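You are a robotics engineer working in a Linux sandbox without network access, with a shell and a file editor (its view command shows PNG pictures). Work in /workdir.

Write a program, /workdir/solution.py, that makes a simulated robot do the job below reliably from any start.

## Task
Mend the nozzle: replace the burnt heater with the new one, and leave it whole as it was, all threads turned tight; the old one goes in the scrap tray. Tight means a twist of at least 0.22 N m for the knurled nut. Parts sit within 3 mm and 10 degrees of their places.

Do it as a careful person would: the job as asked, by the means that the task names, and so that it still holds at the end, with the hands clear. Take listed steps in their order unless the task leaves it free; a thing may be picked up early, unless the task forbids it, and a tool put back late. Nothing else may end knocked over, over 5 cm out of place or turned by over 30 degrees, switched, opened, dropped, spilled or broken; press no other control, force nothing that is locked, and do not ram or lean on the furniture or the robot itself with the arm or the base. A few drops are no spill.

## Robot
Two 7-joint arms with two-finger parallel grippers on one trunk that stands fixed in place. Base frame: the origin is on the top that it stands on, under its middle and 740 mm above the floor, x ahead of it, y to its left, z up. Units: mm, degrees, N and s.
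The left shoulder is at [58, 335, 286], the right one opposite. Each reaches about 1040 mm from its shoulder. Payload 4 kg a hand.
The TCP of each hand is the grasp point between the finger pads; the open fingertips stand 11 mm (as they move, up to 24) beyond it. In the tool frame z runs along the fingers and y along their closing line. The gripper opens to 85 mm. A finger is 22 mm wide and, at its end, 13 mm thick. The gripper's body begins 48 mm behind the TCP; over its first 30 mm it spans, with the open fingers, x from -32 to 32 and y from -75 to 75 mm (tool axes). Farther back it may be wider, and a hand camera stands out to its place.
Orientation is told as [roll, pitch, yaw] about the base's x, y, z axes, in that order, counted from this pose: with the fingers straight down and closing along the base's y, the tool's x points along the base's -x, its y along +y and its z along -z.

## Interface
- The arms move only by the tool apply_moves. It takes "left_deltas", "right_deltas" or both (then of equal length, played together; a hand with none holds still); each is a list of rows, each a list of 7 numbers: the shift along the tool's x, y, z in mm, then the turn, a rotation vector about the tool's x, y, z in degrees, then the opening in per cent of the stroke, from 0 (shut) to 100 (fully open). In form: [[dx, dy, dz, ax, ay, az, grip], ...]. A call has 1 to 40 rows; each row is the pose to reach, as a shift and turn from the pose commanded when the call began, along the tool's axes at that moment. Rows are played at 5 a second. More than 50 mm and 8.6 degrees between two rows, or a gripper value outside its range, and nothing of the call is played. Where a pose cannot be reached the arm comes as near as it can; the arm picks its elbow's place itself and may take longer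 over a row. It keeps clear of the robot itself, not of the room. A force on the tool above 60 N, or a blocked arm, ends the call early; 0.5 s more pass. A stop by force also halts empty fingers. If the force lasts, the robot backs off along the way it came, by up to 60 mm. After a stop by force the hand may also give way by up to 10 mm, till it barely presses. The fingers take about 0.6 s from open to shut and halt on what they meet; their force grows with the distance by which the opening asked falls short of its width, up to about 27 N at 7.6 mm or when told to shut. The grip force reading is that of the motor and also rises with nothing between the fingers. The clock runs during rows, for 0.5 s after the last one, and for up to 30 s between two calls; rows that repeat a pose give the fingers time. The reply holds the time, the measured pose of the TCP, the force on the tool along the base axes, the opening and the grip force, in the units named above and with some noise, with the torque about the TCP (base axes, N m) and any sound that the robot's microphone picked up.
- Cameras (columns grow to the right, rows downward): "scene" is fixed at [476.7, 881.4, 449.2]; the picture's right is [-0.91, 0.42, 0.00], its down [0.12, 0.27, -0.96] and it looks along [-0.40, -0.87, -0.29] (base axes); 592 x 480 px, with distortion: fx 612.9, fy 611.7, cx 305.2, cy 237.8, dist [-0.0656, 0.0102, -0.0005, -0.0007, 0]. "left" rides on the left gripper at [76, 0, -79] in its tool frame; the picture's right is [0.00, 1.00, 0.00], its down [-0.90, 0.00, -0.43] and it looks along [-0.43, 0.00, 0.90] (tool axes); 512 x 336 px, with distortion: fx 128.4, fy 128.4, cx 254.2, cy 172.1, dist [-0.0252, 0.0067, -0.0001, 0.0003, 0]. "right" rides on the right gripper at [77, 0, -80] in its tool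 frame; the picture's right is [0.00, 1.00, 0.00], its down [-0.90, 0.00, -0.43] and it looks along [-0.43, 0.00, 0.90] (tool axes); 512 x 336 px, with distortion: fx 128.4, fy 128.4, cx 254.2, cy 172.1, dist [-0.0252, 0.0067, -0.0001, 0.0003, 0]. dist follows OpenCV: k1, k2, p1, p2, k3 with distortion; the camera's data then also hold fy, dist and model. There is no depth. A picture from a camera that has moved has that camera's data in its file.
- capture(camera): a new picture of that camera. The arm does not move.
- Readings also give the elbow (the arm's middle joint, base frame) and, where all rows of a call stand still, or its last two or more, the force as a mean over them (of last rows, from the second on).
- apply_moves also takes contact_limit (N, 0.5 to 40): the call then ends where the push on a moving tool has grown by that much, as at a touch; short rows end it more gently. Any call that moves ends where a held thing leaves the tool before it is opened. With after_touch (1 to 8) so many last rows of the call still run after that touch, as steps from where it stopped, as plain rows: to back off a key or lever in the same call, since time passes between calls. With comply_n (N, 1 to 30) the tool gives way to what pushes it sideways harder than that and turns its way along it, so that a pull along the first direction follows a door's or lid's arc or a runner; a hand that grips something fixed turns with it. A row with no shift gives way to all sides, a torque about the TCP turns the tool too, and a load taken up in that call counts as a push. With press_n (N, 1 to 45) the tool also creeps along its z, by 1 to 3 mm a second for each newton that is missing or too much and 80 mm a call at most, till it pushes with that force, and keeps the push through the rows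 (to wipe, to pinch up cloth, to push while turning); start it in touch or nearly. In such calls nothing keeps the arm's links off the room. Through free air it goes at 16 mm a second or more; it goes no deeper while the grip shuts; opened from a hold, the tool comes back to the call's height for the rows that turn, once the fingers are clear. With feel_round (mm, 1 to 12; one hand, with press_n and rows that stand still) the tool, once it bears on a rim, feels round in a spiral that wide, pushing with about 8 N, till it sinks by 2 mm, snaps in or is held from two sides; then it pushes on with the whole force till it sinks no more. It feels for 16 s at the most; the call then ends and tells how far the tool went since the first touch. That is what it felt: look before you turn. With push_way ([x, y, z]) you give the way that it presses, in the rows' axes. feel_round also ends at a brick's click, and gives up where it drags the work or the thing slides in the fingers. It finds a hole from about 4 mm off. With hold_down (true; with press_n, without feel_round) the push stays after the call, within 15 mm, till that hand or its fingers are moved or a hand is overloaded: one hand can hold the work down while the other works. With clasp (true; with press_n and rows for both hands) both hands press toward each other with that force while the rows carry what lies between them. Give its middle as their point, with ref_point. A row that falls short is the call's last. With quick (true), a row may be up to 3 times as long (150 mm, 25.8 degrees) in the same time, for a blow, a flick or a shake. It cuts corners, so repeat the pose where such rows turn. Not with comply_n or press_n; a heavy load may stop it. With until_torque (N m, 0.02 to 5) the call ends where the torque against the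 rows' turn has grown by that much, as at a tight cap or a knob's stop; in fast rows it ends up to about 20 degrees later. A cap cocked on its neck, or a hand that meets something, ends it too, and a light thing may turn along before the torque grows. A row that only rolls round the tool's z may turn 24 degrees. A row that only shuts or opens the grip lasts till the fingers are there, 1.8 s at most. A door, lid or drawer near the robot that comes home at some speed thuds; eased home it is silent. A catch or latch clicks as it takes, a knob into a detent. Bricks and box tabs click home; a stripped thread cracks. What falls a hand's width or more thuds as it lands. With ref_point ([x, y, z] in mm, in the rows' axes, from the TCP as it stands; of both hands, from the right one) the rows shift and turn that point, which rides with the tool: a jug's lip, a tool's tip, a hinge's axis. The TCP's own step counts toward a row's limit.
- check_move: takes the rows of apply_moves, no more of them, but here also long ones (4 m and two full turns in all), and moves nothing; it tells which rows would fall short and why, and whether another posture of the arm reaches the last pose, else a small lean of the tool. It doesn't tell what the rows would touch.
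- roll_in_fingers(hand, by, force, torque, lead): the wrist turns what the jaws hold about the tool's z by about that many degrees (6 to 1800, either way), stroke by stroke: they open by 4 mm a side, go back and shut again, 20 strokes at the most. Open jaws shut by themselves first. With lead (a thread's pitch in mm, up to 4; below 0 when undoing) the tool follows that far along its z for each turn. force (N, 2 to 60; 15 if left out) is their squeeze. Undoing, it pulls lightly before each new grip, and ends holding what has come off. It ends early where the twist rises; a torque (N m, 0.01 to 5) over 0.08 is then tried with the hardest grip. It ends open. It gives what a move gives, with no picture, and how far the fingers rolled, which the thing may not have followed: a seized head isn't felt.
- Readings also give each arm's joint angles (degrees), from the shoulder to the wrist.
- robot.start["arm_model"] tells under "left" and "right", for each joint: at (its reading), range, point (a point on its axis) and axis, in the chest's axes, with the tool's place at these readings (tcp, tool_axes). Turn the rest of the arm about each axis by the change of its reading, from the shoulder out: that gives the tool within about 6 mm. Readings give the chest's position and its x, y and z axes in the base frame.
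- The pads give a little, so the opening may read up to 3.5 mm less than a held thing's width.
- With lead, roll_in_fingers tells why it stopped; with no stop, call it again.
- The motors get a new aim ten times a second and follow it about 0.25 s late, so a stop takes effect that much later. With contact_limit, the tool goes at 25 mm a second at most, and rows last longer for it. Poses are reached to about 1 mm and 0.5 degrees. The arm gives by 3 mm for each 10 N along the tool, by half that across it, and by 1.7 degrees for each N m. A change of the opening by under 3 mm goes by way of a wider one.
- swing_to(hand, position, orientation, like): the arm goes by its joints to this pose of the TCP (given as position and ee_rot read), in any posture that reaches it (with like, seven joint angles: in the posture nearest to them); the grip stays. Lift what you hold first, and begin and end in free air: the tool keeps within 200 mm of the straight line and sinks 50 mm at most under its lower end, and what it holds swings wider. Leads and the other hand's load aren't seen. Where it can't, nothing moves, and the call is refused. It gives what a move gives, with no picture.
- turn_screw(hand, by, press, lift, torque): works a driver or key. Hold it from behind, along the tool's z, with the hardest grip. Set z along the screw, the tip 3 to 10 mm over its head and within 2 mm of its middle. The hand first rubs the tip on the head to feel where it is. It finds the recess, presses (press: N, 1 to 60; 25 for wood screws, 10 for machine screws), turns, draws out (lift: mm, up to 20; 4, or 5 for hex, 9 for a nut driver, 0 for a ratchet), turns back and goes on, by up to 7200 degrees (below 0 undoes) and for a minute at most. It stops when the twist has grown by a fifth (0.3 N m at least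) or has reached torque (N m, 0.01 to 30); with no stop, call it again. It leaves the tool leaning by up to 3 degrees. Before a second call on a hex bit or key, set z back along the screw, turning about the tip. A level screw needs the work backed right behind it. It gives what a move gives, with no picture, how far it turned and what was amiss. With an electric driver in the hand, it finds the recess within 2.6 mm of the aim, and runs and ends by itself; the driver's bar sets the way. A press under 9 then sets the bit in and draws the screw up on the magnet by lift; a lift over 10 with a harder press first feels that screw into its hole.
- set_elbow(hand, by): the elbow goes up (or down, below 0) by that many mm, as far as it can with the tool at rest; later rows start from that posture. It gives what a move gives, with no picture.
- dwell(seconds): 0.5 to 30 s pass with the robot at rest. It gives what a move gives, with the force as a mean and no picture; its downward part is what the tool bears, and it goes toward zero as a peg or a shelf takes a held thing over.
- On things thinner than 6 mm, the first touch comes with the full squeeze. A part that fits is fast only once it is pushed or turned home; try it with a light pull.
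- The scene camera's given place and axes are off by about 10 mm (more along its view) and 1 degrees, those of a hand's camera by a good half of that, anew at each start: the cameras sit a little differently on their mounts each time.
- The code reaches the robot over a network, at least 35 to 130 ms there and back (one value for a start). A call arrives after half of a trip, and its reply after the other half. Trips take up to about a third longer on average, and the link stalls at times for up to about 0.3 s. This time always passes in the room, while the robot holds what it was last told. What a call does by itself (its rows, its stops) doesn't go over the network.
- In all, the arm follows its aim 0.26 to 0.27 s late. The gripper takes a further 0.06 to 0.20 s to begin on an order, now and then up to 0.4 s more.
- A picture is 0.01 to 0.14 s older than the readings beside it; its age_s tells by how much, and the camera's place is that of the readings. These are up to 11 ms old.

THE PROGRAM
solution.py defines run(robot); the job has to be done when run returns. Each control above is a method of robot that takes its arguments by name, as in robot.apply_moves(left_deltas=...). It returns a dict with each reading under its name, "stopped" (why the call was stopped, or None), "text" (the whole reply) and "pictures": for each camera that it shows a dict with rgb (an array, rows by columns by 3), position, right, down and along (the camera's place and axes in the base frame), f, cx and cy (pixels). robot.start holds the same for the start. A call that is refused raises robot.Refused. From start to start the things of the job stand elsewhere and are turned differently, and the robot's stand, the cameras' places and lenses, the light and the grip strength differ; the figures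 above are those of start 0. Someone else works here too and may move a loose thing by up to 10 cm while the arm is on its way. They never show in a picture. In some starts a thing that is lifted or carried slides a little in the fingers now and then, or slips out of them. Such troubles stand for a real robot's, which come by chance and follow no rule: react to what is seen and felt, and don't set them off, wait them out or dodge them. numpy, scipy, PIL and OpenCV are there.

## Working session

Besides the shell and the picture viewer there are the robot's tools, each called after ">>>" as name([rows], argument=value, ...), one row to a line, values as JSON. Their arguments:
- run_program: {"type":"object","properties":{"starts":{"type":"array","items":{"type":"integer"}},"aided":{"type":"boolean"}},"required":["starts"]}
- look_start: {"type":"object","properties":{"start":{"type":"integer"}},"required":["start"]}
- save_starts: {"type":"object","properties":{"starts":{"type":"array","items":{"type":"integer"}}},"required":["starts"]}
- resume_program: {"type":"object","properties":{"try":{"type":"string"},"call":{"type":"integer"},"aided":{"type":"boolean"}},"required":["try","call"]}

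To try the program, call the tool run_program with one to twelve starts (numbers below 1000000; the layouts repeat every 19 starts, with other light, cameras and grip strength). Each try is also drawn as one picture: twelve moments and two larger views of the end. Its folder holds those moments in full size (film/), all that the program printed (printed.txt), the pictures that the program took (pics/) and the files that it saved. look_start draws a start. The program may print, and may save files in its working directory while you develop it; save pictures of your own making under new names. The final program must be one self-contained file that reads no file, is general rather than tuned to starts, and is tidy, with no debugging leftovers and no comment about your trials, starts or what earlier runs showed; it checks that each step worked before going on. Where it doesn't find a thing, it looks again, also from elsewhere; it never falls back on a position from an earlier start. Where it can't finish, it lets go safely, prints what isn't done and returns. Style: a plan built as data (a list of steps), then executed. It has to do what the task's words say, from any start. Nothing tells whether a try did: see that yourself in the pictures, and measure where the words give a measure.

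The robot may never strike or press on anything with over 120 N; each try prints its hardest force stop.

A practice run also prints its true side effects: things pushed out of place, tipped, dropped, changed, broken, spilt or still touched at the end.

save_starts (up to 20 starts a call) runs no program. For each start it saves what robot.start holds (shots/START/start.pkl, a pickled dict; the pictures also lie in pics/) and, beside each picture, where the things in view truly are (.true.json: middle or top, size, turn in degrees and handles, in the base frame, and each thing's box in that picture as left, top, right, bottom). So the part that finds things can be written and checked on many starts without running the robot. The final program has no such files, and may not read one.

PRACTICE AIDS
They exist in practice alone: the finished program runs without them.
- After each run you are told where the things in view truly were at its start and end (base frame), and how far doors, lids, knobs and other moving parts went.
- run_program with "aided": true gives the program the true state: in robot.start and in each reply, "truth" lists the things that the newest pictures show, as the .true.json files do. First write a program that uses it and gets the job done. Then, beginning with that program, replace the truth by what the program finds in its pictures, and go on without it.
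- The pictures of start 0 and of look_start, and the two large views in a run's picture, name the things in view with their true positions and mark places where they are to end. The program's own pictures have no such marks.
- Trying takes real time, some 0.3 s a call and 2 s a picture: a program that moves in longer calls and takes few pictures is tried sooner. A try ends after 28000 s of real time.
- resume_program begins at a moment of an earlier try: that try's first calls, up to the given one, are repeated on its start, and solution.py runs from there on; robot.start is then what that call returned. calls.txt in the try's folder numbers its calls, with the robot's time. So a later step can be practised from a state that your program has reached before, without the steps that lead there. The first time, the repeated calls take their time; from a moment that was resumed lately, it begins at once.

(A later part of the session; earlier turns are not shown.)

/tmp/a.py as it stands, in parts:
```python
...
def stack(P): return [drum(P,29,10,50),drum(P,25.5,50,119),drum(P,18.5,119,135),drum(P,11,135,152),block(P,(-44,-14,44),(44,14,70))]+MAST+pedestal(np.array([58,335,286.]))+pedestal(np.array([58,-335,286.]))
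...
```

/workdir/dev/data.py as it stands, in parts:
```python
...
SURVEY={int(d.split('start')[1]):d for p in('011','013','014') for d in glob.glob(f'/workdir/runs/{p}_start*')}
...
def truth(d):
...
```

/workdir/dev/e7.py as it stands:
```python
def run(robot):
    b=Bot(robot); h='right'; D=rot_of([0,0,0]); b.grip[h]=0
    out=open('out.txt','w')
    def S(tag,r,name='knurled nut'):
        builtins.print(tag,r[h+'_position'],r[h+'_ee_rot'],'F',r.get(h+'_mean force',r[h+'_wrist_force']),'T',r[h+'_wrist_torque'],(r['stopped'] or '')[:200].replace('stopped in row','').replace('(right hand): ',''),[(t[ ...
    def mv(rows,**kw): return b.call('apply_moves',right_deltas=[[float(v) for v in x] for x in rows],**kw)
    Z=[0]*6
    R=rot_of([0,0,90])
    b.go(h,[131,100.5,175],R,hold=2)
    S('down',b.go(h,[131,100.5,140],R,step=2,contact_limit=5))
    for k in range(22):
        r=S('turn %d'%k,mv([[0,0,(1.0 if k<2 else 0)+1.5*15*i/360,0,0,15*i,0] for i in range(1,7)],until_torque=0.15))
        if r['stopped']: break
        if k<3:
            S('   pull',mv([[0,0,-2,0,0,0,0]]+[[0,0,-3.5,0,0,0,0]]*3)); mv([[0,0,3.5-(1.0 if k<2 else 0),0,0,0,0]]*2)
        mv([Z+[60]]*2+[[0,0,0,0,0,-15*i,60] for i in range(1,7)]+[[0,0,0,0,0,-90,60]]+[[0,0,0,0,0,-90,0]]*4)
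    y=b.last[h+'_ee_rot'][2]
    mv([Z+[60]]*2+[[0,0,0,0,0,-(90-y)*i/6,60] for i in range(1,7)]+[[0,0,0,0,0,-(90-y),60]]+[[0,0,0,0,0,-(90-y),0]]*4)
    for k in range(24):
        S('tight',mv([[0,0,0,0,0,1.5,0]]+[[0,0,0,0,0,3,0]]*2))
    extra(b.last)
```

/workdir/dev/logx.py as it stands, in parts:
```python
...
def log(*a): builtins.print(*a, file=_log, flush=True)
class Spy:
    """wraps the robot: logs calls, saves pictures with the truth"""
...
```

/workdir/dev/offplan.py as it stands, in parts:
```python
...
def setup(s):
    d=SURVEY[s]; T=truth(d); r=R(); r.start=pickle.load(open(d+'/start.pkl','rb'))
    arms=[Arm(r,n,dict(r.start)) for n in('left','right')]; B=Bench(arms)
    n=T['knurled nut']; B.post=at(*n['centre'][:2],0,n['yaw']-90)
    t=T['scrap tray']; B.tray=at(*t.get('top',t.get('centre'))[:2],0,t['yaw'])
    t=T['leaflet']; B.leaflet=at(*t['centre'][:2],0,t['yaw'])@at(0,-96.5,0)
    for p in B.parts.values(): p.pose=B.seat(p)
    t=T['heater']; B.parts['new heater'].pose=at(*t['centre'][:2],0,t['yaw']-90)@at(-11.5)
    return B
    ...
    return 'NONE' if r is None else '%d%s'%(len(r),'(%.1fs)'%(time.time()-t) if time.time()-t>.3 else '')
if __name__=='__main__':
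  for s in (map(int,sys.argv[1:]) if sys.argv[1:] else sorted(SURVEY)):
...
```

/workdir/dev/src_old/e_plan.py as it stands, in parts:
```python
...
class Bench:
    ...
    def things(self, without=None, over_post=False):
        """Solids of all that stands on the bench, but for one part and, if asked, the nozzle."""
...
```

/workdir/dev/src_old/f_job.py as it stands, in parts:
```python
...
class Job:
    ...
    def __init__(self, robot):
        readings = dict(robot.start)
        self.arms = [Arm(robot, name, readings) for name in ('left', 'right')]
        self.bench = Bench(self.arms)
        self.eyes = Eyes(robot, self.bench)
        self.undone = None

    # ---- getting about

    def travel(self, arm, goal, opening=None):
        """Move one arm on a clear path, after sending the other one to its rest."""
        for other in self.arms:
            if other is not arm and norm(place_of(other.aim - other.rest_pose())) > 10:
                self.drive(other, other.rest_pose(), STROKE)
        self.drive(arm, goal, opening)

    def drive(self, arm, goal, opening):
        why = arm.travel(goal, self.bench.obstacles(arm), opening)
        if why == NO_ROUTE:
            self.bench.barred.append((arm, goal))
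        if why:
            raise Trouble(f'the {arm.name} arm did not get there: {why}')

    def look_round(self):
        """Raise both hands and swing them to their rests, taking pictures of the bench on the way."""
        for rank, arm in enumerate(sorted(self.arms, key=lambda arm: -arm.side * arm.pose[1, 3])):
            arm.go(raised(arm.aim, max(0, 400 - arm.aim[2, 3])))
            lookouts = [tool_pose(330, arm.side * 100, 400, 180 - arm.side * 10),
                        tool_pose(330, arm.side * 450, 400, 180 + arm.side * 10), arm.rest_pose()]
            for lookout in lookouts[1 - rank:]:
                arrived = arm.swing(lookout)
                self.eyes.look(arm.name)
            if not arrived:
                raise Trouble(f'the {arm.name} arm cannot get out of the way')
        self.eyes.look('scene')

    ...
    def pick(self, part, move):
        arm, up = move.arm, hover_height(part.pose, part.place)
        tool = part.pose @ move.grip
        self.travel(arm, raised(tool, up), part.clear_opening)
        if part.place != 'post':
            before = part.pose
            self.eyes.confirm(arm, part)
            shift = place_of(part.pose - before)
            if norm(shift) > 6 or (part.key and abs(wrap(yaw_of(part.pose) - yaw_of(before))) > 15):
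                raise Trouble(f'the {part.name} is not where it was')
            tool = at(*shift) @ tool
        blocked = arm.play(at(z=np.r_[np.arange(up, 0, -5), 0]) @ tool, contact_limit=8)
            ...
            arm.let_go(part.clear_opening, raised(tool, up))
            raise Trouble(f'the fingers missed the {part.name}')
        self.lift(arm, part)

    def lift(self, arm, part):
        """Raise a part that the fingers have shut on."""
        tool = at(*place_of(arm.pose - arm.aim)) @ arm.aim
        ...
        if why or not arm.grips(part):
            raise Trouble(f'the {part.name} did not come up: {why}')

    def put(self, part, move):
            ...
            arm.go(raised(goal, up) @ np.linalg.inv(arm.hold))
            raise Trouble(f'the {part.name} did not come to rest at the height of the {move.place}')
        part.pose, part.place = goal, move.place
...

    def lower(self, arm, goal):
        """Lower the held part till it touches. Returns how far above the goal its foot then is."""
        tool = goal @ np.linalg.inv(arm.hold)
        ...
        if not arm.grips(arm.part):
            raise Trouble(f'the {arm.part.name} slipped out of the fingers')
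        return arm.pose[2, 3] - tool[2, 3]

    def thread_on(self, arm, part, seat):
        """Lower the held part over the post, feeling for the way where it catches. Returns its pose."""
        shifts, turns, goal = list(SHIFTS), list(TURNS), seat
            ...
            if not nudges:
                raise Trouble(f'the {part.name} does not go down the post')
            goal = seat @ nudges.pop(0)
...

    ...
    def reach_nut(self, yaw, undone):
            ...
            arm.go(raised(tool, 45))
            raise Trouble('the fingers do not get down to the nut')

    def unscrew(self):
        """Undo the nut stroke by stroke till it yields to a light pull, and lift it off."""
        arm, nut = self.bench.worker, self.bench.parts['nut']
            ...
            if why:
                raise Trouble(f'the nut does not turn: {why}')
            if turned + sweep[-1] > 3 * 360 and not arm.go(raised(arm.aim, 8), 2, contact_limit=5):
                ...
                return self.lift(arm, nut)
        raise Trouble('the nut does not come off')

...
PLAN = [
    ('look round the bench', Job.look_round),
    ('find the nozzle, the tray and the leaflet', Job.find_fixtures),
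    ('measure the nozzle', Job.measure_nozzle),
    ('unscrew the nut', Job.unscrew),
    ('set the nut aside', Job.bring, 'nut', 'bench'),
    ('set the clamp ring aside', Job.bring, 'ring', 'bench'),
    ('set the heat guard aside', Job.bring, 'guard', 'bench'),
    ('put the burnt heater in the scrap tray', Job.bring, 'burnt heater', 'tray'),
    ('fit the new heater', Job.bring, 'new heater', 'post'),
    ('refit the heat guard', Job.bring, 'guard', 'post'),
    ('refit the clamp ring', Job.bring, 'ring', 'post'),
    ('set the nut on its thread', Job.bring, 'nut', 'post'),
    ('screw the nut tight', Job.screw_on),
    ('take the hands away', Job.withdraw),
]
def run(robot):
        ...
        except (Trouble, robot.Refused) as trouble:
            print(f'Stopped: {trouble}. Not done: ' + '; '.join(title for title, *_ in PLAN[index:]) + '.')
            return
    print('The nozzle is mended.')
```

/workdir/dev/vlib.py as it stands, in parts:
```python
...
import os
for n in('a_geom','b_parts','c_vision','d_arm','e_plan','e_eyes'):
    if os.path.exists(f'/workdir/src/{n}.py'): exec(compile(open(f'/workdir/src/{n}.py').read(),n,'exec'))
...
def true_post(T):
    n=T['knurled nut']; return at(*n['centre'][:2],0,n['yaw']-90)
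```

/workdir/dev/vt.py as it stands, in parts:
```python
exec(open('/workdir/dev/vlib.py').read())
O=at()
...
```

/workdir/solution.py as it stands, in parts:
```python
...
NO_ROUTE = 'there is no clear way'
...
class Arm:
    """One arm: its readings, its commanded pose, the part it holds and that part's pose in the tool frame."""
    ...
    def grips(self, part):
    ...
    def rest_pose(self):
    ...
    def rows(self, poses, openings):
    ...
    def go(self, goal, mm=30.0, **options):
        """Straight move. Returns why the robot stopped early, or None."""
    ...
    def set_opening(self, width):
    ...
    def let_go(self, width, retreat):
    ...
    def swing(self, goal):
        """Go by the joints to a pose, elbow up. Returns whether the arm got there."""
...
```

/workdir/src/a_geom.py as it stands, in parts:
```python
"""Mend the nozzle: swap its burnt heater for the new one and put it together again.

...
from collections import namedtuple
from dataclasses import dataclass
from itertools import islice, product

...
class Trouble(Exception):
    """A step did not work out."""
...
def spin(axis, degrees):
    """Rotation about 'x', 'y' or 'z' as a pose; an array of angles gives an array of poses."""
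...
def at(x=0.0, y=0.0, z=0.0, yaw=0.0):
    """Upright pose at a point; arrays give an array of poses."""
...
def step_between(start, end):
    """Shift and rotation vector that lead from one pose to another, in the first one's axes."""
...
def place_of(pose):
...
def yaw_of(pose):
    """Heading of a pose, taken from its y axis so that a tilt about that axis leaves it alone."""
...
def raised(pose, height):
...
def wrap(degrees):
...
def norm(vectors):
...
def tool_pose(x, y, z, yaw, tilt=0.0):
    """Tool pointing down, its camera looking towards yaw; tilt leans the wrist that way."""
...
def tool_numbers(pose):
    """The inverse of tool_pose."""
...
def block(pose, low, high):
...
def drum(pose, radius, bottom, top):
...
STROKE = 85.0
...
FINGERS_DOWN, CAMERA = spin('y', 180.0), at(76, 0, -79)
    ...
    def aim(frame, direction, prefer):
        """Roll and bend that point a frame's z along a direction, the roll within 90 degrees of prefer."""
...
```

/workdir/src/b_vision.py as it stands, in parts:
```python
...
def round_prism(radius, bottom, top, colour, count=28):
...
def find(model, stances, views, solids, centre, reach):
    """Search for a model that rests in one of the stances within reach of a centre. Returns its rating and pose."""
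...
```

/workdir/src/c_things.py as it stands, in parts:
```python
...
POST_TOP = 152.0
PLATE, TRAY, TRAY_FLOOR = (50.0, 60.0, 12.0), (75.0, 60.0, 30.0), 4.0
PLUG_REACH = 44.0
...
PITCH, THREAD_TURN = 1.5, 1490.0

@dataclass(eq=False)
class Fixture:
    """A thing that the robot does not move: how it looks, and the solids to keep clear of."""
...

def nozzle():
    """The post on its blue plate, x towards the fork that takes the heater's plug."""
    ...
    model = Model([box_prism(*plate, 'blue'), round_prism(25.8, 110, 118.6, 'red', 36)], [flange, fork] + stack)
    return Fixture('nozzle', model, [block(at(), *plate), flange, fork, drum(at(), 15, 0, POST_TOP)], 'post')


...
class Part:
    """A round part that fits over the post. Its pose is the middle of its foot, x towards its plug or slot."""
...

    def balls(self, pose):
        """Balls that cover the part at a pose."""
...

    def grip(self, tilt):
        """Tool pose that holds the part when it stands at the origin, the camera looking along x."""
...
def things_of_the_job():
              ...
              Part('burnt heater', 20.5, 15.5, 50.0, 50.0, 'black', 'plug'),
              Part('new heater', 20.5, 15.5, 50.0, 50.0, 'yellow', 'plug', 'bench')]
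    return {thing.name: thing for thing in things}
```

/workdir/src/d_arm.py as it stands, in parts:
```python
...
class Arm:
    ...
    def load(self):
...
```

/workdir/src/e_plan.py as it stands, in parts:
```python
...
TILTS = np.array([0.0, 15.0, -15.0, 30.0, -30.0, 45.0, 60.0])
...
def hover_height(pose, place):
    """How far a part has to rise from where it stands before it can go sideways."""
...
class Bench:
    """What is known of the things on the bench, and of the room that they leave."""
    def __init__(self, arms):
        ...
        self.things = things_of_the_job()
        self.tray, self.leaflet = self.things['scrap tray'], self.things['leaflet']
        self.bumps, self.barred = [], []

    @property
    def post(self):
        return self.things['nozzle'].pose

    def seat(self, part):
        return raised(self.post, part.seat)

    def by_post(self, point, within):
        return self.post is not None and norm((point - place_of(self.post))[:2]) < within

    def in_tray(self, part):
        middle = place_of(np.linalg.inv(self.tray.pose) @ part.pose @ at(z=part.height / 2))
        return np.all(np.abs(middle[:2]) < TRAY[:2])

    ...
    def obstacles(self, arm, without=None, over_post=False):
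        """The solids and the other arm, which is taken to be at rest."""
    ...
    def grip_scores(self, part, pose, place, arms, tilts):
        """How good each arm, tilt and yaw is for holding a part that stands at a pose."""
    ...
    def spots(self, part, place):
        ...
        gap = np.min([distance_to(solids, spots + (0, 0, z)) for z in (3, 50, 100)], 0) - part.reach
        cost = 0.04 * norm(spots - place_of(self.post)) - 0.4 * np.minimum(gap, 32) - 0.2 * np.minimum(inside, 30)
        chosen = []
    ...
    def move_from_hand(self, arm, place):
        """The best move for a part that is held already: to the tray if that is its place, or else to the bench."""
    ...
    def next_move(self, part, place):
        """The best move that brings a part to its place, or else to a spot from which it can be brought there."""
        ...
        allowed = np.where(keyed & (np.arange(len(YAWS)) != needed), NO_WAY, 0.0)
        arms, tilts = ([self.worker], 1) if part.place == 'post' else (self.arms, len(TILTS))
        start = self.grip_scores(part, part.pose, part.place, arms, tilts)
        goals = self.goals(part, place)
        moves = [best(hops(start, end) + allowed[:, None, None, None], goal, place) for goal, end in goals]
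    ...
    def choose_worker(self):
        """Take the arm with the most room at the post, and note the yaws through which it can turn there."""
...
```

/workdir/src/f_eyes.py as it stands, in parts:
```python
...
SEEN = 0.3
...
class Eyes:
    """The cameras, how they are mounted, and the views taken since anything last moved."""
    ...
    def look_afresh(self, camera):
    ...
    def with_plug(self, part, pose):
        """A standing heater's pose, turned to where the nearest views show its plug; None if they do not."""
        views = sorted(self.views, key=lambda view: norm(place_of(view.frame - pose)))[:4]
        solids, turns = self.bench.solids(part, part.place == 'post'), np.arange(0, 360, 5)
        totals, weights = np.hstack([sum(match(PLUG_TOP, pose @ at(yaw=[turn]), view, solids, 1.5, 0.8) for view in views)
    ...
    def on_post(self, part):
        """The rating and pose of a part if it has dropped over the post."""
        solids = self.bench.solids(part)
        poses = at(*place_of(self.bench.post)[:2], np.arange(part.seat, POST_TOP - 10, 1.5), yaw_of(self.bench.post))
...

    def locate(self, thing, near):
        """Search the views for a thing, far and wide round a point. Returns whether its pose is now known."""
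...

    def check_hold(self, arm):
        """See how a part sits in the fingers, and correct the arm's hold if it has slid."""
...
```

```bash
cd /workdir; cat > src/g_job.py <<'E'


# ---------------------------------------------------------------- the steps of the job

SHIFTS = [at(yaw=a) @ at(r, yaw=-a) for r, step in ((1.2, 90), (2.2, 60), (3.4, 45)) for a in range(0, 360, step)]
TURNS = [at(yaw=sign * angle) for angle in np.arange(3.5, 22, 3.5) for sign in (1, -1)]
SEARCH_ROUND = np.vstack([np.zeros((3, 3)), place_of(at(yaw=np.arange(7) * 360 * 3 / 7) @ at(220))])


class Job:
    """The steps that the plan names. Each one checks its result, raises Trouble if it is bad, and can be run again."""

    def __init__(self, robot):
        readings = dict(robot.start)
        self.arms = [Arm(robot, name, readings) for name in ('left', 'right')]
        self.bench = Bench(self.arms)
        self.eyes = Eyes(robot, self.bench)
        self.nut = self.bench.things['nut']
        self.undone = 0.0

    # ---- getting about

    def travel(self, arm, goal, opening=STROKE):
        """Move one arm on a clear path, after sending the other one to its rest."""
        for other in self.arms:
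            if other is not arm and norm(place_of(other.aim - other.rest_pose())) > 10:
                self.drive(other, other.rest_pose(), STROKE)
        self.drive(arm, goal, opening)

    def drive(self, arm, goal, opening):
        why = arm.travel(goal, self.bench.obstacles(arm), opening)
        if why and (why == NO_ROUTE or not arm.part):
            self.bench.barred.append((arm, goal))
        if why:
            raise Trouble(f'the {arm.name} arm did not get there: {why}')

    def recover(self):
        """Note a part that has slipped out, and bring the hands up to where they can move freely."""
        for arm in self.arms:
            if arm.part and not arm.grips(arm.part):
                self.eyes.views = []
                arm.part.lose(place_of(arm.pose @ arm.hold))
                arm.part = None
            if not arm.part and arm.opening < arm.width:
                arm.set_opening(min(arm.width + 22, STROKE))
            lowest = place_of(arm.pose @ (arm.hold if arm.part else at(z=24)))
            clear = POST_TOP + 12 if self.bench.by_post(lowest, 30) else 60
            if lowest[2] < clear:
                arm.go(raised(arm.aim, clear - lowest[2]), 10)

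    def withdraw(self):
        for arm in self.arms:
            if arm.part:
                self.put(self.bench.move_from_hand(arm, 'bench'))
        self.travel(self.bench.worker, self.bench.worker.rest_pose())

    # ---- finding things

    def look_round(self):
        """Raise both hands and swing them to their rests, taking pictures of the bench on the way."""
        for rank, arm in enumerate(sorted(self.arms, key=lambda arm: -arm.side * arm.pose[1, 3])):
            arm.go(raised(arm.aim, max(0, 400 - arm.aim[2, 3])))
            lookouts = [tool_pose(330, arm.side * 100, 400, 180 - arm.side * 10),
                        tool_pose(330, arm.side * 450, 400, 180 + arm.side * 10), arm.rest_pose()]
            for lookout in lookouts[1 - rank:]:
                arrived = arm.swing(lookout)
                self.eyes.look(arm.name)
            if not arrived:
                raise Trouble(f'the {arm.name} arm cannot get out of the way')
        self.eyes.look('scene')

    def look_at(self, target, distance, arms=None):
        """Take a picture of a point from a side from which it has not been seen yet."""
        arms = arms or [arm for arm in self.arms if arm.part] or self.arms
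        for attempt in range(3, -1, -1):
            move = self.bench.lookout(target, distance, [place_of(view.frame) for view in self.eyes.views], arms)
            try:
                self.travel(move.arm, move.goal, move.arm.clear_width)
                return self.eyes.look(move.arm.name)
            except Trouble as trouble:
                if NO_ROUTE not in str(trouble) or not attempt:
                    raise

    def seek(self, name):
        """Find a thing in the pictures at hand, or else in new ones from more and more places."""
        thing = self.bench.things[name]
        around = next(point for point in (thing.last_seen, self.bench.centre) if point is not None) * (1, 1, 0)
        for offset in SEARCH_ROUND:
            glimpse = self.eyes.locate(thing, around)
            if thing.pose is not None:
                return
            self.look_at(*((around + offset, 330) if glimpse is None else (glimpse, 90)))
        raise Trouble(f'the {name} is nowhere to be seen')

    def survey_nozzle(self):
        """Look down on the nozzle and all round it, with the arm that stands farther from it."""
        self.bench.worker = max(self.arms, key=lambda arm: norm(arm.shoulder - self.bench.centre))
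        for _ in range(2):
            self.look_at(self.bench.centre, 330, [self.bench.worker])

    def calibrate(self, arm, movable=False):
        for _ in range(4):
            self.look_at(self.bench.centre + 115 * UP, 85, [arm])
        self.eyes.measure_nozzle(arm.name, movable)

    def measure_nozzle(self):
        """Look closely at the nozzle from several sides, which also tells how the hand's camera is mounted."""
        self.bench.choose_worker()
        self.calibrate(self.bench.worker, True)
        for name in ('nut', 'ring', 'guard', 'burnt heater'):
            self.bench.things[name].pose = self.bench.seat(self.bench.things[name])
        self.bench.choose_worker()

    def confirm(self, thing):
        """Make sure from the newest picture that a thing is where it is thought to be."""
        if not self.eyes.confirm(thing):
            thing.lose(place_of(thing.pose))
            raise Trouble(f'the {thing.name} is not where it was')

    # ---- moving parts

    def bring(self, name, place):
        """Bring a part to the post, the bench or the tray, by way of the bench if need be."""
        part = self.bench.things[name]
        for _ in range(5):
            for thing in (self.bench.tray, part):
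                if thing.pose is None:
                    self.seek(thing.name)
            if part.place == place != 'post':
                return
            holder = next((arm for arm in self.arms if arm.part is part), None)
            move = self.bench.move_from_hand(holder, place) if holder else self.bench.next_move(part, place)
            if move.arm.name not in self.eyes.mounts:
                self.calibrate(move.arm)
            if not holder:
                self.pick(part, move)
            self.put(move)
            if part.place == place:
                return
        raise Trouble(f'the {name} does not get to the {place}')

    def pick(self, part, move):
        arm, up, planned = move.arm, hover_height(part.pose, part.place), part.pose @ move.grip
        self.travel(arm, raised(planned, up), part.clear_opening)
        if part.place != 'post':
            self.eyes.look_afresh(arm.name)
            self.confirm(part)
        tool = part.pose @ move.grip
        if norm(place_of(tool - planned)) > 7 or norm(step_between(planned, tool)[3:]) > 10:
            raise Trouble(f'the {part.name} has shifted')
        blocked = arm.play([raised(tool, up)] * 2) or arm.play(at(z=np.r_[np.arange(up, 0, -5), 0]) @ tool, contact_limit=8)
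        if not blocked:
            arm.set_opening(0)
        if blocked or not arm.grips(part):
            arm.let_go(part.clear_opening, raised(tool, up))
            self.bench.barred += [(arm, tool)] * bool(blocked)
            part.lose(place_of(part.pose))
            self.eyes.look_afresh(arm.name)
            raise Trouble(f'the fingers missed the {part.name}')
        self.lift(arm, part)

    def lift(self, arm, part):
        """Raise a part that the fingers have shut on."""
        tool = at(*place_of(arm.pose - arm.aim)) @ arm.aim
        arm.part, arm.hold = part, np.linalg.inv(tool) @ part.pose
        arm.hold[1, 3] = 0
        up, part.place = hover_height(part.pose, part.place), 'hand'
        why = arm.go(raised(arm.aim, up), 10)
        if why or not arm.grips(part):
            raise Trouble(f'the {part.name} did not come up: {why}')

    def put(self, move):
        arm, part, goal = move.arm, move.arm.part, move.goal
        up, righted = hover_height(goal, move.place), part.fallen
        self.travel(arm, raised(goal, up) @ np.linalg.inv(arm.hold))
        self.eyes.check_hold(arm)
        if move.place == 'tray':
            self.confirm(self.bench.tray)
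        arm.go(raised(goal, up) @ np.linalg.inv(arm.hold))
        if move.place == 'post':
            self.thread_on(arm, raised(goal, PITCH * THREAD_TURN / 360 * (part is self.nut)))
        elif abs(self.lower(arm, goal)) > 7:
            self.bench.bumps.append(drum(goal, part.radius, 0, 40))
            raise Trouble(f'the {part.name} did not come to rest at the height of the {move.place}')
        part.pose, part.place = goal, move.place
        arm.let_go(part.clear_opening, raised(arm.aim, up))
        self.eyes.look_afresh(arm.name)
        if move.place == 'post':
            self.check_plug(part)
        elif righted:
            part.lose(place_of(goal))
        else:
            self.confirm(part)

    def check_plug(self, part):
        seen = self.eyes.with_plug(part, part.pose) if part.key == 'plug' else None
        if seen is not None and abs(wrap(yaw_of(seen) - yaw_of(part.pose))) > 15:
            part.pose = seen
            raise Trouble('the plug is not in the fork')

    def lower(self, arm, goal):
        """Lower the held part till it touches. Returns how far above the goal its foot then is."""
        tool = goal @ np.linalg.inv(arm.hold)
        start = arm.aim[2, 3] - tool[2, 3]
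        heights = np.r_[np.arange(start - 2, 9, -5.0), np.arange(min(start - 1, 8), -8, -2.0)]
        arm.play(at(z=heights) @ tool, contact_limit=5)
        if not arm.grips(arm.part):
            raise Trouble(f'the {arm.part.name} slipped out of the fingers')
        return arm.pose[2, 3] - tool[2, 3]

    def thread_on(self, arm, seat):
        """Lower the held part over the post, feeling for the way where it catches."""
        part, shifts, turns, goal, looked_at = arm.part, list(SHIFTS), list(TURNS), seat, np.inf
        while (above := self.lower(arm, goal)) > 3.0:
            on_key = part.key and 6 < above < 24
            if abs(above - looked_at) > 3:
                looked_at = above
                arm.go(raised(arm.aim, 3))
                self.eyes.check_hold(arm)
            elif not (turns if on_key else shifts):
                raise Trouble(f'the {part.name} does not go down the post')
            elif on_key and part.key == 'slot':
                self.feel_for_slot(arm, seat)
                turns = turns[4:]
            else:
                goal = seat @ (turns if on_key else shifts).pop(0)
                arm.go(raised(arm.aim, 2.5))
            tool = goal @ np.linalg.inv(arm.hold)
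            arm.go(raised(tool, arm.aim[2, 3] - tool[2, 3]))

    def feel_for_slot(self, arm, seat):
        """Turn the guard, pressing it lightly on the plug, till its slot drops over that."""
        first, last = self.stroke_yaws()
        tools = lambda yaws: at(*place_of(seat)[:2], height, yaws) @ arm.part.grip(0)
        height = arm.pose[2, 3] - arm.part.grip(0)[2, 3]
        for _ in range(int(400 / (last - first)) + 2):
            now = last - (last + 20 - yaw_of(arm.aim)) % 360 + 20
            if arm.play(raised(tools(np.r_[now, now, np.arange(now, last, 5.0)]), -3), until_torque=0.3):
                arm.hold = np.linalg.inv(arm.pose @ at(yaw=6)) @ at(*place_of(arm.pose @ arm.hold), yaw_of(seat))
                return
            self.regrip(arm, arm.part, tools, first)
        raise Trouble('the slot of the guard does not find the plug')

    def regrip(self, arm, part, tools, yaw):
        """Open the fingers, turn the wrist to a yaw and shut them on a part; tools gives the poses for yaws."""
        now = self.bench.work_yaws.mean() + wrap(yaw_of(arm.aim) - self.bench.work_yaws.mean())
        way = tools(np.linspace(now, yaw, int(abs(now - yaw) / 20) + 2))
        poses = np.concatenate([way[:1], way[:1], way, way[-1:].repeat(4, 0)])
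        why = arm.play(poses, [2 * part.radius + 13] * (len(poses) - 3) + [0] * 3)
        if why or not arm.grips(part):
            raise Trouble(f'the fingers missed the {part.name}: {why}')

    # ---- the nut

    def stroke_yaws(self):
        """The tool's yaws at the two ends of a stroke on the post; undoing goes from the first to the second."""
        yaws = self.bench.work_yaws
        half = min(90, (yaws[-1] - yaws[0]) / 2 - 5)
        return yaws.mean() - half, yaws.mean() + half

    def on_nut(self, yaws, further=0.0):
        """Tool poses that hold the nut where it is on its thread, or when it is undone further."""
        rise = PITCH * (np.clip(self.undone, 0, THREAD_TURN) + further) / 360
        return at(*self.bench.centre[:2], self.nut.seat + rise, yaws) @ self.nut.grip(0)

    def reach_nut(self, yaw):
        arm, tool = self.bench.worker, self.on_nut(yaw)
        self.travel(arm, raised(tool, 45), self.nut.clear_opening)
        if arm.go(tool, 5, contact_limit=8):
            raise Trouble('the fingers do not get down to the nut')

    def stroke(self, start, turns, **options):
        """Take the nut at a yaw and turn it through the rows of turns. Returns why that ended early, or None."""
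        arm = self.bench.worker
        self.regrip(arm, self.nut, self.on_nut, start)
        why = arm.play(self.on_nut(start + turns, turns), **options)
        self.undone += turns[-1] / 2 + wrap(yaw_of(arm.pose) - start - turns[-1] / 2)
        return why

    def unscrew(self):
        """Undo the nut stroke by stroke till it yields to a light pull, and lift it off."""
        arm, nut = self.bench.worker, self.nut
        if nut.place != 'post':
            return
        first, last = self.stroke_yaws()
        self.reach_nut(first)
        for _ in np.arange(0, THREAD_TURN + 720, last - first):
            if why := self.stroke(first, np.linspace(0, last - first, int((last - first) / 18) + 2)[1:]):
                raise Trouble(f'the nut does not turn: {why}')
            if self.undone > THREAD_TURN - 200 and not arm.go(raised(arm.aim, 8), 2, contact_limit=5):
                nut.pose = at(*self.bench.centre[:2], arm.pose[2, 3] - nut.grip(0)[2, 3])
                return self.lift(arm, nut)
        raise Trouble('the nut does not come off')

    def screw_on(self):
        """Run the nut down stroke by stroke, slowly towards the end, till a second pull finds it tight."""
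        arm, nut = self.bench.worker, self.nut
        first, last = self.stroke_yaws()
        if nut.place != 'post' or self.undone is None:
            self.bring('nut', 'post')
            self.undone = THREAD_TURN
        self.reach_nut(last)
        tight = False
        while self.undone > -720:
            fast = np.arange(15, min(last - first, self.undone - 100) + 1, 15.0)
            turns = np.r_[fast, np.arange(15 * len(fast), last - first, 1.2 if tight else 2.5)[1:]]
            before, was_tight = self.undone, tight
            tight = self.stroke(last, -turns, until_torque=FIRM_TWIST)
            if tight and self.undone > 400:
                raise Trouble('the nut jams on its thread')
            if tight and was_tight and before - self.undone < 20:
                arm.let_go(nut.clear_opening, raised(arm.aim, 45))
                return
        self.undone = None
        raise Trouble('the nut does not get tight')

    def take_nut(self):
        self.undone = None
        self.screw_on()


PLAN = [
    ('look round the bench', Job.look_round),
    ('find the nozzle', Job.seek, 'nozzle'),
    ('look at it from above', Job.survey_nozzle),
    ('find the leaflet', Job.seek, 'leaflet'),
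    ('measure the nozzle', Job.measure_nozzle),
    ('find the scrap tray', Job.seek, 'scrap tray'),
    ('find the new heater', Job.seek, 'new heater'),
    ('unscrew the nut', Job.unscrew),
    ('set the nut aside', Job.bring, 'nut', 'bench'),
    ('set the clamp ring aside', Job.bring, 'ring', 'bench'),
    ('set the heat guard aside', Job.bring, 'guard', 'bench'),
    ('put the burnt heater in the scrap tray', Job.bring, 'burnt heater', 'tray'),
    ('fit the new heater', Job.bring, 'new heater', 'post'),
    ('refit the heat guard', Job.bring, 'guard', 'post'),
    ('refit the clamp ring', Job.bring, 'ring', 'post'),
    ('screw the nut on tight', Job.screw_on),
    ('take the hands away', Job.withdraw),
]


def attempt(job, robot, step, arguments, tries):
    """Run a step, recovering and running it again after trouble. Returns whether it worked."""
    for _ in range(tries):
        try:
            step(job, *arguments)
            return True
        except (Trouble, robot.Refused) as trouble:
            print(f'Trouble: {trouble}.')
            job.recover()
    return False


def run(robot):
    job = Job(robot)
    for index, (title, step, *arguments) in enumerate(PLAN):
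        print(f'Step {index + 1}: {title}.')
        if not attempt(job, robot, step, arguments, 7):
            attempt(job, robot, Job.withdraw, (), 2)
            print('Not done: ' + '; '.join(title for title, *_ in PLAN[index:]) + '.')
            return
    print('The nozzle is mended.')
E
python - <<'E'
import re
s=open('/workdir/src/g_job.py').read()
s=s.replace('''    def take_nut(self):
        self.undone = None
        self.screw_on()

''','').replace('''        if nut.place != 'post' or self.undone is None:
            self.bring('nut', 'post')
            self.undone = THREAD_TURN
''','''        if not self.threaded:
            self.bring('nut', 'post')
            self.threaded, self.undone = True, THREAD_TURN
''').replace('''        self.undone = None
        raise Trouble('the nut does not get tight')
''','''        self.threaded, nut.pose = False, raised(self.bench.seat(nut), PITCH * THREAD_TURN / 360)
        raise Trouble('the nut does not get tight')

''').replace("        self.undone = 0.0\n","        self.threaded, self.undone = True, 0.0\n").replace("""        if nut.place != 'post':
            return
        first, last""","""        if not self.threaded:
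            return
        first, last""").replace("""                nut.pose = at(*self.bench.centre[:2], arm.pose[2, 3] - nut.grip(0)[2, 3])
""","""                self.threaded, nut.pose = False, at(*self.bench.centre[:2], arm.pose[2, 3] - nut.grip(0)[2, 3])
""").replace("SEARCH_ROUND =","FIRM_TWIST = 0.33\nSEARCH_ROUND =").replace("\n\n\n\nPLAN","\n\n\nPLAN")
s=s.replace("around = next(point for point in (thing.last_seen, self.bench.centre) if point is not None) * (1, 1, 0)","around = self.bench.centre if thing.last_seen is None else thing.last_seen * (1, 1, 0)")
open('/workdir/src/g_job.py','w').write(s)
s=open('/workdir/src/c_things.py').read()
a=s.index("@dataclass(eq=False)\nclass Fixture"); b=s.index("def nozzle():")
s=s[:a]+'''class Thing:
    """A thing on the bench: how it looks, how it may rest, the solids to keep clear of, and where it is."""

    def __init__(self, name, model, shape, place='bench'):
        self.name, self.model, self.shape, self.place = name, model, shape, place
        self.stances = at(yaw=np.arange(0, 360, 15))
        self.pose = self.last_seen = None

    @property
    def fallen(self):
        return self.pose[2, 2] < 0.5

    def middle(self, pose):
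        body = self.model.prisms[0]
        return place_of(pose @ body.pose @ at(z=body.height / 2))

    def lose(self, point):
        self.pose, self.place, self.last_seen = None, 'bench', point


'''+s[b:]
s=s.replace("Fixture(","Thing(")
a=s.index("@dataclass(eq=False)\nclass Part"); b=s.index("    def balls(")
s=s[:a]+'''class Part(Thing):
    """A round part that fits over the post. Its pose is the middle of its foot, x towards its plug or slot."""

    def __init__(self, name, radius, bore, height, seat, colour, key='', place='post'):
        model = Model([round_prism(radius, 0, height, colour), round_prism(bore, height, height, '', 16)], [])
        plug = [block(at(), (0, -8, 3), (PLUG_REACH, 8, 19))] * (key == 'plug')
        super().__init__(name, model, [drum(at(), radius, 0, height)] + plug, place)
        self.radius, self.height, self.seat, self.key = radius, height, seat, key
        self.reach, self.clear_opening = PLUG_REACH if plug else radius, 2 * radius + 22
        self.stances = np.concatenate([[at()], at(z=radius, yaw=np.arange(0, 180, 15)) @ spin('y', 90)])

'''+s[b:]
open('/workdir/src/c_things.py','w').write(s)
s=open('/workdir/src/a_geom.py').read().replace("from dataclasses import dataclass\n",""); open('/workdir/src/a_geom.py','w').write(s)
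s=open('/workdir/src/e_plan.py').read()
s=s.replace('''    def seat(self, part):''','''    @property
    def centre(self):
        """The foot of the post or, while that is unknown, a point before the robot."""
        return np.array([100.0, 0, 0]) if self.post is None else place_of(self.post)

    def seat(self, part):''').replace("return self.post is not None and norm((point - place_of(self.post))[:2]) < within","return norm((point - self.centre)[:2]) < within").replace("norm(spots - place_of(self.post))","norm(spots - self.centre)")
s=s.replace("""        middle = place_of(np.linalg.inv(self.tray.pose) @ part.pose @ at(z=part.height / 2))
        return np.all(np.abs(middle[:2]) < TRAY[:2])""","""        return np.all(np.abs(part.middle(np.linalg.inv(self.tray.pose) @ part.pose)[:2]) < TRAY[:2])""")
open('/workdir/src/e_plan.py','w').write(s)
s=open('/workdir/src/f_eyes.py').read()
a=s.index("    def locate("); b=s.index("    def check_hold(")
s=s[:a]+'''    def locate(self, thing, around):
        """Search the views for a thing, far and wide round a point, and set its pose if they tell it.

        Returns where the thing was glimpsed, or None.
        """
        grade, pose = find(thing.model, thing.stances, self.views, self.bench.solids(thing), around, 600)
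        place = thing.place
        if isinstance(thing, Part) and thing.last_seen is not None and self.bench.by_post(thing.last_seen, 25):
            grade, pose, place = max((grade, pose, place), (*self.on_post(thing), 'post'), key=lambda guess: guess[0])
        if grade < SEEN:
            return None
        thing.pose = self.with_plug(thing, pose) if thing.name == 'new heater' and pose[2, 2] > 0.5 else pose
        if isinstance(thing, Part) and thing.pose is not None:
            thing.place = 'tray' if self.bench.in_tray(thing) else place
        return thing.middle(pose)

    def confirm(self, thing):
        """Correct a thing's pose by the newest views. Returns whether they show it about there."""
        solids, turnable = self.bench.solids(thing), thing is self.bench.tray or thing.fallen
        doubt = (3.5, 3.5, 0, 0, 0, 5 * turnable)
        pose, _ = fit(thing.model, thing.pose, self.views, solids, doubt, at(*thing.middle(thing.pose)))
        if rating(thing.model, pose, self.views, solids) < SEEN:
            return False
        turned = self.with_plug(thing, pose) if thing.name == 'new heater' and not thing.fallen else None
        thing.pose = pose if turned is None else turned
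        return True

'''+s[b:]
s=s.replace("self.bench.solids(part, part.place == 'post')","self.bench.solids(part)")
open('/workdir/src/f_eyes.py','w').write(s)
E
cat > dev/shadow.py <<'E'


TN={'nut':'knurled nut','ring':'clamp ring','guard':'heat guard','burnt heater':'burnt heater','new heater':'heater','scrap tray':'scrap tray','leaflet':'leaflet','nozzle':'knurled nut'}
SPY=None
np.set_printoptions(suppress=True,precision=1,linewidth=200)
def true_pose(t,th):
    if th.name=='scrap tray': return at(*t.get('top',t.get('centre'))[:2],0,t['yaw'])
    if th.name=='leaflet': return at(*t['centre'][:2],0,t['yaw'])@at(0,-96.5,0)
    if th.name=='nozzle': return at(*t['centre'][:2],0,t['yaw']-90)
    return at(*t['centre'],t['yaw']-90)@at(-11.5*(th.key=='plug'),0,-th.height/2)
def err(th,pose):
    t=SPY.truth.get(TN[th.name])
    if pose is None or t is None: return f'{th.name} pose={None if pose is None else np.r_[place_of(pose),yaw_of(pose)]} truth={t}'
    if 20<t.get('tilt',0) or pose[2,2]<0.8: return f'{th.name} FALLEN mid={th.middle(pose)} axis={pose[:3,2].round(2).tolist()} truth={t}'
    P=true_pose(t,th); return f'{th.name} at {place_of(pose)} err {place_of(pose-P)} yaw {wrap(yaw_of(pose)-yaw_of(P)):.1f} tilt {np.degrees(np.arccos(min(pose[2,2],1))):.1f}/{t.get("tilt")}'
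def hook(cls,name,after=None,before=None):
    f=getattr(cls,name)
    def g(s,*a,**k):
        b=before(s,*a) if before else None; t=time.time(); r=f(s,*a,**k)
        if after: log(name,after(s,r,b,*a),'%.1fs'%(time.time()-t))
        return r
    setattr(cls,name,g)
_rating=rating; RAT=[]
def rating(m,p,v,s):
    r=_rating(m,p,v,s); RAT.append(round(float(r),2)); return r
def rats():
    r=list(RAT); RAT.clear(); return r
def tag(s,cam):
    B=s.bench; SPY.tag=dict(things={n:(p.place,p.pose,p.last_seen) for n,p in B.things.items()},mounts=dict(s.mounts),hold={a.name:(a.part.name,a.hold) for a in B.arms if a.part},fresh=not s.views,why=[f.function for f in inspect.stack()[2:6]])
import inspect
hook(Eyes,'look',before=tag)
hook(Eyes,'locate',lambda s,r,b,th,*a:f'{err(th,th.pose)} {th.place} glimpse={r} {rats()}')
hook(Eyes,'confirm',lambda s,r,b,th:f'{r} {err(th,th.pose)} moved {place_of(th.pose-b)} {rats()}',lambda s,th:th.pose)
hook(Eyes,'measure_nozzle',lambda s,r,b,c,m:f"{err(s.bench.things['nozzle'],s.bench.post) if m else ''} mount {step_between(np.eye(4),s.mounts[c])} {rats()}")
hook(Eyes,'check_hold',lambda s,r,b,a:f'{err(a.part,a.pose@a.hold)} change {step_between(b,a.hold)} {rats()}',lambda s,a:a.hold.copy())
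hook(Eyes,'with_plug',lambda s,r,b,p,pose:'none' if r is None else err(p,r))
hook(Job,'lower',lambda s,r,b,a,g:f'{a.part.name} above {r:.1f}')
hook(Job,'stroke',lambda s,r,b,*a:f'undone {s.undone:.0f} {bool(r)}')
hook(Bench,'choose_worker',lambda s,r,b:f'{s.worker.name} {s.work_yaws[[0,-1]]}')
for n in('next_move','move_from_hand'): hook(Bench,n,lambda s,r,b,*a:f'{r.arm.name} {r.place} score {r.score:.0f} put {tool_numbers(r.goal@r.grip)}')
def print(*a):
    log('==',*a)
    if not a[0].startswith('Step'): builtins.print(a[0][:150])
_run=run
def run(robot):
    global SPY
    SPY=Spy(robot)
    try: _run(SPY)
    except Exception:
        import traceback; log(traceback.format_exc()); raise
E
cat > dev/build.sh <<'E'
#!/bin/bash
# build.sh final|shadow [extra dev files]
cd /workdir
case $1 in
final) cat src/*.py > solution.py;;
shadow) cat src/*.py dev/logx.py dev/shadow.py ${@:2} > solution.py;;
esac
python -c "import ast;ast.parse(open('solution.py').read())"
E
sed -i "s/for n in('a_geom','b_parts','c_vision','d_arm','e_plan','e_eyes'):/for n in('a_geom','b_vision','c_things','d_arm','e_plan','f_eyes','g_job'):/" dev/vlib.py
cat > dev/fake.py <<'E'
# kinematic stand-in for the robot, with true poses for eyes: checks the job's logic and planning offline
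exec(open('/workdir/dev/vlib.py').read())
TN={'scrap tray':'scrap tray','leaflet':'leaflet','nozzle':'knurled nut','new heater':'heater'}
def true_pose(T,n):
    t=T[TN[n]]
    if n=='scrap tray': return at(*t.get('top',t.get('centre'))[:2],0,t['yaw'])
    if n=='leaflet': return at(*t['centre'][:2],0,t['yaw'])@at(0,-96.5,0)
    return at(*t['centre'][:2],0,t['yaw']-90)@at(-11.5*(n=='new heater'))
class R:
    Refused=KeyError
def setup(s,verbose=False):
    d=SURVEY[s]; T=truth(d); r=R(); r.start=pickle.load(open(d+'/start.pkl','rb')); J=Job(r); J.rows=0; J.T=T
    Arm.pose=property(lambda a:a.aim); Arm.width=property(lambda a:a.opening); Arm.grips=lambda a,p:True; Arm.can_follow=lambda *a:True
    def play(a,poses,openings=None,**k):
        a.rows(poses,0); a.aim=poses[-1]; J.rows+=len(poses)+2.5
        if openings is not None: a.opening=float(np.ravel(openings)[-1]) or 41.
        if 'until_torque' in k and J.undone<50: a.aim=poses[0]; return 'stop'
        if k.get('contact_limit')==5 and J.threaded and J.undone<1490: return 'stop'
    Arm.play=play
    for a in J.arms: a.aim=a.rest_pose()
    E=J.eyes
    class V: pass
    def look(c):
        v=V(); a=[a for a in J.arms if a.name==c][0]; v.frame=a.aim@CAMERA; E.views.append(v)
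        if verbose and len(E.views)>1: print('  look',c,tool_numbers(a.aim))
    E.look=look
    def locate(th,around): th.pose=true_pose(T,th.name) if th.last_seen is None else at(*th.last_seen)
    E.locate=locate; E.confirm=lambda th:True; E.check_hold=lambda a:None; E.with_plug=lambda *a:None
    E.measure_nozzle=lambda c,m:E.mounts.update({c:0})
    def lower(a,g): a.aim=g@np.linalg.inv(a.hold); J.rows+=25; return 0
    J.lower=lower
    put=J.put
    def put2(m):
        if verbose or m.score<6 or m.arm is not J.bench.worker: print('  ',m.arm.part.name,m.place,m.arm.name,'%.0f'%m.score,tool_numbers(m.arm.aim),tool_numbers(m.goal@m.grip))
        put(m)
    J.put=put2
    return J,r
np.set_printoptions(precision=0)
POSE=Arm.pose
if __name__=='__main__':
  for s in (map(int,sys.argv[1:]) if sys.argv[1:] else sorted(SURVEY)):
    Arm.pose=POSE; J,r=setup(s,len(sys.argv)>1); t=time.time()
    for title,step,*args in PLAN[1:]:
        if not attempt(J,r,step,args,4): print('FAIL',title); break
    print(s,J.bench.worker.name,J.bench.work_yaws[[0,-1]],J.bench.centre[:2],'rows',J.rows,'%.0fs'%(time.time()-t),flush=True)
E
export OMP_NUM_THREADS=1; python dev/fake.py 1 2
```

```text
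  look left [ 255. -150.  319.  180.  -15.]
  look left [ 170. -150.  200.   80.   -0.]
  look left [ 170. -150.  200. -130.   -0.]
  look left [ 149. -142.  197.  -20.  -15.]
  look left [ 210. -165.  189.  160.  -30.]
   nut bench left 124 [ 170. -150.  189. -170.   -0.] [ 170.  -30.   25. -130.   -0.]
   ring bench left 24 [ 170. -150.  186.   30.   -0.] [  62. -150.   22.   30.   -0.]
   guard bench left 23 [ 170. -150.  223.   10.   -0.] [254. -42.  59.  10.  -0.]
   burnt heater bench left 7 [ 170. -150.  223. -130.   -0.] [ 194. -270.   59. -130.   -0.]
   burnt heater tray left 17 [ 197. -274.  114.  130.  -15.] [152. 126.  63. 120. -15.]
   new heater post left 20 [ 201. -352.  114.  140.   -0.] [ 170. -150.  109.   69.   -0.]
   guard post left 25 [254. -42. 114.  10.  -0.] [ 170. -150.  109.   10.   -0.]
   ring post left 24 [  62. -150.   77.   30.   -0.] [ 170. -150.  132.   30.   -0.]
   nut post left 25 [ 170.  -30.   80. -130.   -0.] [ 170. -150.  144. -130.   -0.]
1 left [330. 590.] [ 170. -150.] rows 2226.0 4s
  look left [ 105. -195.  319.  -40.  -15.]
  look left [ 191. -258.  197.  160.  -15.]
  look left [ 191. -258.  197.  -20.   15.]
  look left [ 191. -213.  189. -120.  -30.]
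  look left [ 149. -213.  189.  -60.  -30.]
   nut bench left 124 [ 170. -250.  189. -125.   -0.] [ 170. -130.   25. -125.   -0.]
   ring bench left 24 [ 170. -250.  186.  180.   -0.] [  86. -142.   22.  170.   -0.]
   guard bench left 20 [ 170. -250.  223.  170.   -0.] [230. -94.  59. 150.  -0.]
   burnt heater tray left 25 [ 170. -250.  223.  180.   -0.] [150.  30.  63. 180.  -0.]
  look right [ 212. -243.  189. -170.  -30.]
  look right [ 163. -208.  189.  -80.  -30.]
  look right [ 162. -229.  197.  110.   15.]
  look right [ 191. -213.  189. -120.  -30.]
   new heater bench right -11 [  64. -503.  112.   70.  -30.] [ -15. -173.   57.  -40.  -30.]
   new heater post left 12 [ -10. -178.  114.  140.   -0.] [ 170. -250.  109. -118.   -0.]
   guard post left 23 [230. -94. 114. 160.  -0.] [ 170. -250.  109. -180.   -0.]
   ring post left 24 [  86. -142.   77.  170.   -0.] [ 170. -250.  132.  180.   -0.]
   nut post left 24 [ 170. -130.   80. -130.   -0.] [ 170. -250.  144. -170.   -0.]
2 left [150. 240.] [ 170. -250.] rows 2632.5 7s
```

```bash
cd /workdir; export OMP_NUM_THREADS=1; python - <<'E'
s=open('/workdir/src/e_plan.py').read()
s=s.replace("""        arms, tilts = ([self.worker], 1) if part.place == 'post' else (self.arms, len(TILTS))
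        start = self.grip_scores(part, part.pose, part.place, arms, tilts)
""","""        arms = [self.worker] if part.place == 'post' else self.arms
        start = self.grip_scores(part, part.pose, part.place, arms, len(TILTS))
""")
open('/workdir/src/e_plan.py','w').write(s)
E
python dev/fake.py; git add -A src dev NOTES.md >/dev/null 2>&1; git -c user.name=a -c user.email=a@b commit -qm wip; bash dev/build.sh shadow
```

```text
0 right [130. 390.] [ 80. 100.] rows 2139.0 2s
1 left [330. 590.] [ 170. -150.] rows 2104.0 2s
   new heater bench right -11 [  64. -503.  112.   70.  -30.] [ -15. -173.   57.  -40.  -30.]
2 left [150. 240.] [ 170. -250.] rows 2632.5 7s
3 left [150. 240.] [ 170. -250.] rows 2258.5 5s
4 left [330. 590.] [ 170. -150.] rows 2081.0 2s
5 left [330. 590.] [ 170. -150.] rows 2098.0 2s
6 right [130. 390.] [130. 150.] rows 2159.0 2s
7 right [130. 390.] [130. 100.] rows 2113.0 2s
   new heater post right 3 [114.  18. 114. -10.  -0.] [170. 250. 109.  34.  -0.]
8 right [120. 210.] [170. 250.] rows 2201.5 3s
9 right [120. 210.] [170. 250.] rows 2239.5 3s
10 right [130. 390.] [ 80. 100.] rows 2106.0 2s
11 left [330. 590.] [ 120. -100.] rows 2131.0 2s
   guard bench right 3 [ 80. 150. 223.  -0.  -0.] [-28. 270.  59.  -0.  -0.]
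   guard post right 3 [-28. 270. 114.  -0.  -0.] [ 80. 150. 109.  -0.  -0.]
12 right [140. 400.] [ 80. 150.] rows 2106.0 2s
13 right [120. 260.] [130. 200.] rows 2145.5 3s
   new heater bench left -9 [ 142. -530.  110.   70.   45.] [ 247. -102.   55.  150.   45.]
14 left [150. 240.] [ 170. -250.] rows 2527.5 7s
15 left [330. 590.] [ 120. -100.] rows 2073.0 2s
Trouble: the right arm did not get there: there is no clear way.
16 right [130. 390.] [ 30. 100.] rows 2223.0 13s
17 left [330. 590.] [ 120. -100.] rows 2057.0 2s
18 left [340. 600.] [ 230. -250.] rows 2179.0 3s
bash: git: command not found
```

>>> run_program(starts=[1], aided=true)

```text
start 1: the program crashed; ended at 301 s after 117 calls; force stops 0; side effects: none; picture: runs/019_start1/film.png
truly, at the start (base frame, mm): heater middle [197.0, -363.0, 25.0], turned -19.0 degrees; heat guard middle [170.0, -150.0, 80.0], turned -90.0 degrees; clamp ring middle [170.0, -150.0, 115.0], turned -90.0 degrees; knurled nut middle [170.0, -150.0, 126.0], turned -90.0 degrees; burnt heater middle [158.0, -150.0, 75.0], turned -90.0 degrees; scrap tray top [150.0, 130.0, 4.0], turned -93.0 degrees; leaflet middle [411.0, -65.0, 133.0], turned -91.0 degrees
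truly, at the end (base frame, mm): heater middle [277.0, -315.0, 16.0], turned 157.0 degrees; heat guard middle [251.0, -42.0, 30.0], turned -91.0 degrees; clamp ring middle [61.0, -150.0, 5.0], turned -90.0 degrees; knurled nut middle [170.0, -28.0, 8.0], turned 126.0 degrees; burnt heater middle [139.0, 132.0, 29.0], turned -90.0 degrees; scrap tray top [150.0, 130.0, 4.0], turned -93.0 degrees; leaflet middle [411.0, -65.0, 133.0], turned -91.0 degrees
Trouble: the new heater did not come up: stopped in row 6 (left hand): the held thing left the tool; the commanded pose is now the measured one.
Traceback (most recent call last):
  File "solution.py", line 1469, in run
    try: _run(SPY)
         ~~~~^^^^^
  File "solution.py", line 1381, in run
    if not attempt(job, robot, step, arguments, 7):
           ~~~~~~~^^^^^^^^^^^^^^^^^^^^^^^^^^^^^^^^
  File "solution.py", line 1369, in attempt
    step(job, *arguments)
    ~~~~^^^^^^^^^^^^^^^^^
  File "solution.py", line 1154, in bring
    self.seek(thing.name)
    ~~~~~~~~~^^^^^^^^^^^^
  File "solution.py", line 1115, in seek
    glimpse = self.eyes.locate(thing, around)
  File "solution.py", line 1440, in g
    b=before(s,*a) if before else None; t=time.time(); r=f(s,*a,**k)
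                                                         ~^^^^^^^^^^
  File "solution.py", line 991, in locate
    grade, pose = find(thing.model, thing.stances, self.views, self.bench.solids(thing), around, 600)
                  ~~~~^^^^^^^^^^^^^^^^^^^^^^^^^^^^^^^^^^^^^^^^^^^^^^^^^^^^^^^^^^^^^^^^^^^^^^^^^^^^^^^
  File "solution.py", line 395, in find
    hints = blobs(views, body.colour, size, np.r_[centre[:2], middles[0, 2]], reach)[:40]
            ~~~~~^^^^^^^^^^^^^^^^^^^^^^^^^^^^^^^^^^^^^^^^^^^^^^^^^^^^^^^^^^^^^^^^^^^
  File "solution.py", line 275, in blobs
    return grid[peaks][np.argsort(-patch[peaks])]
           ~~~~^^^^^^^
IndexError: boolean index did not match indexed array along axis 0; size of axis is 241 but size of corresponding boolean axis is 4
```

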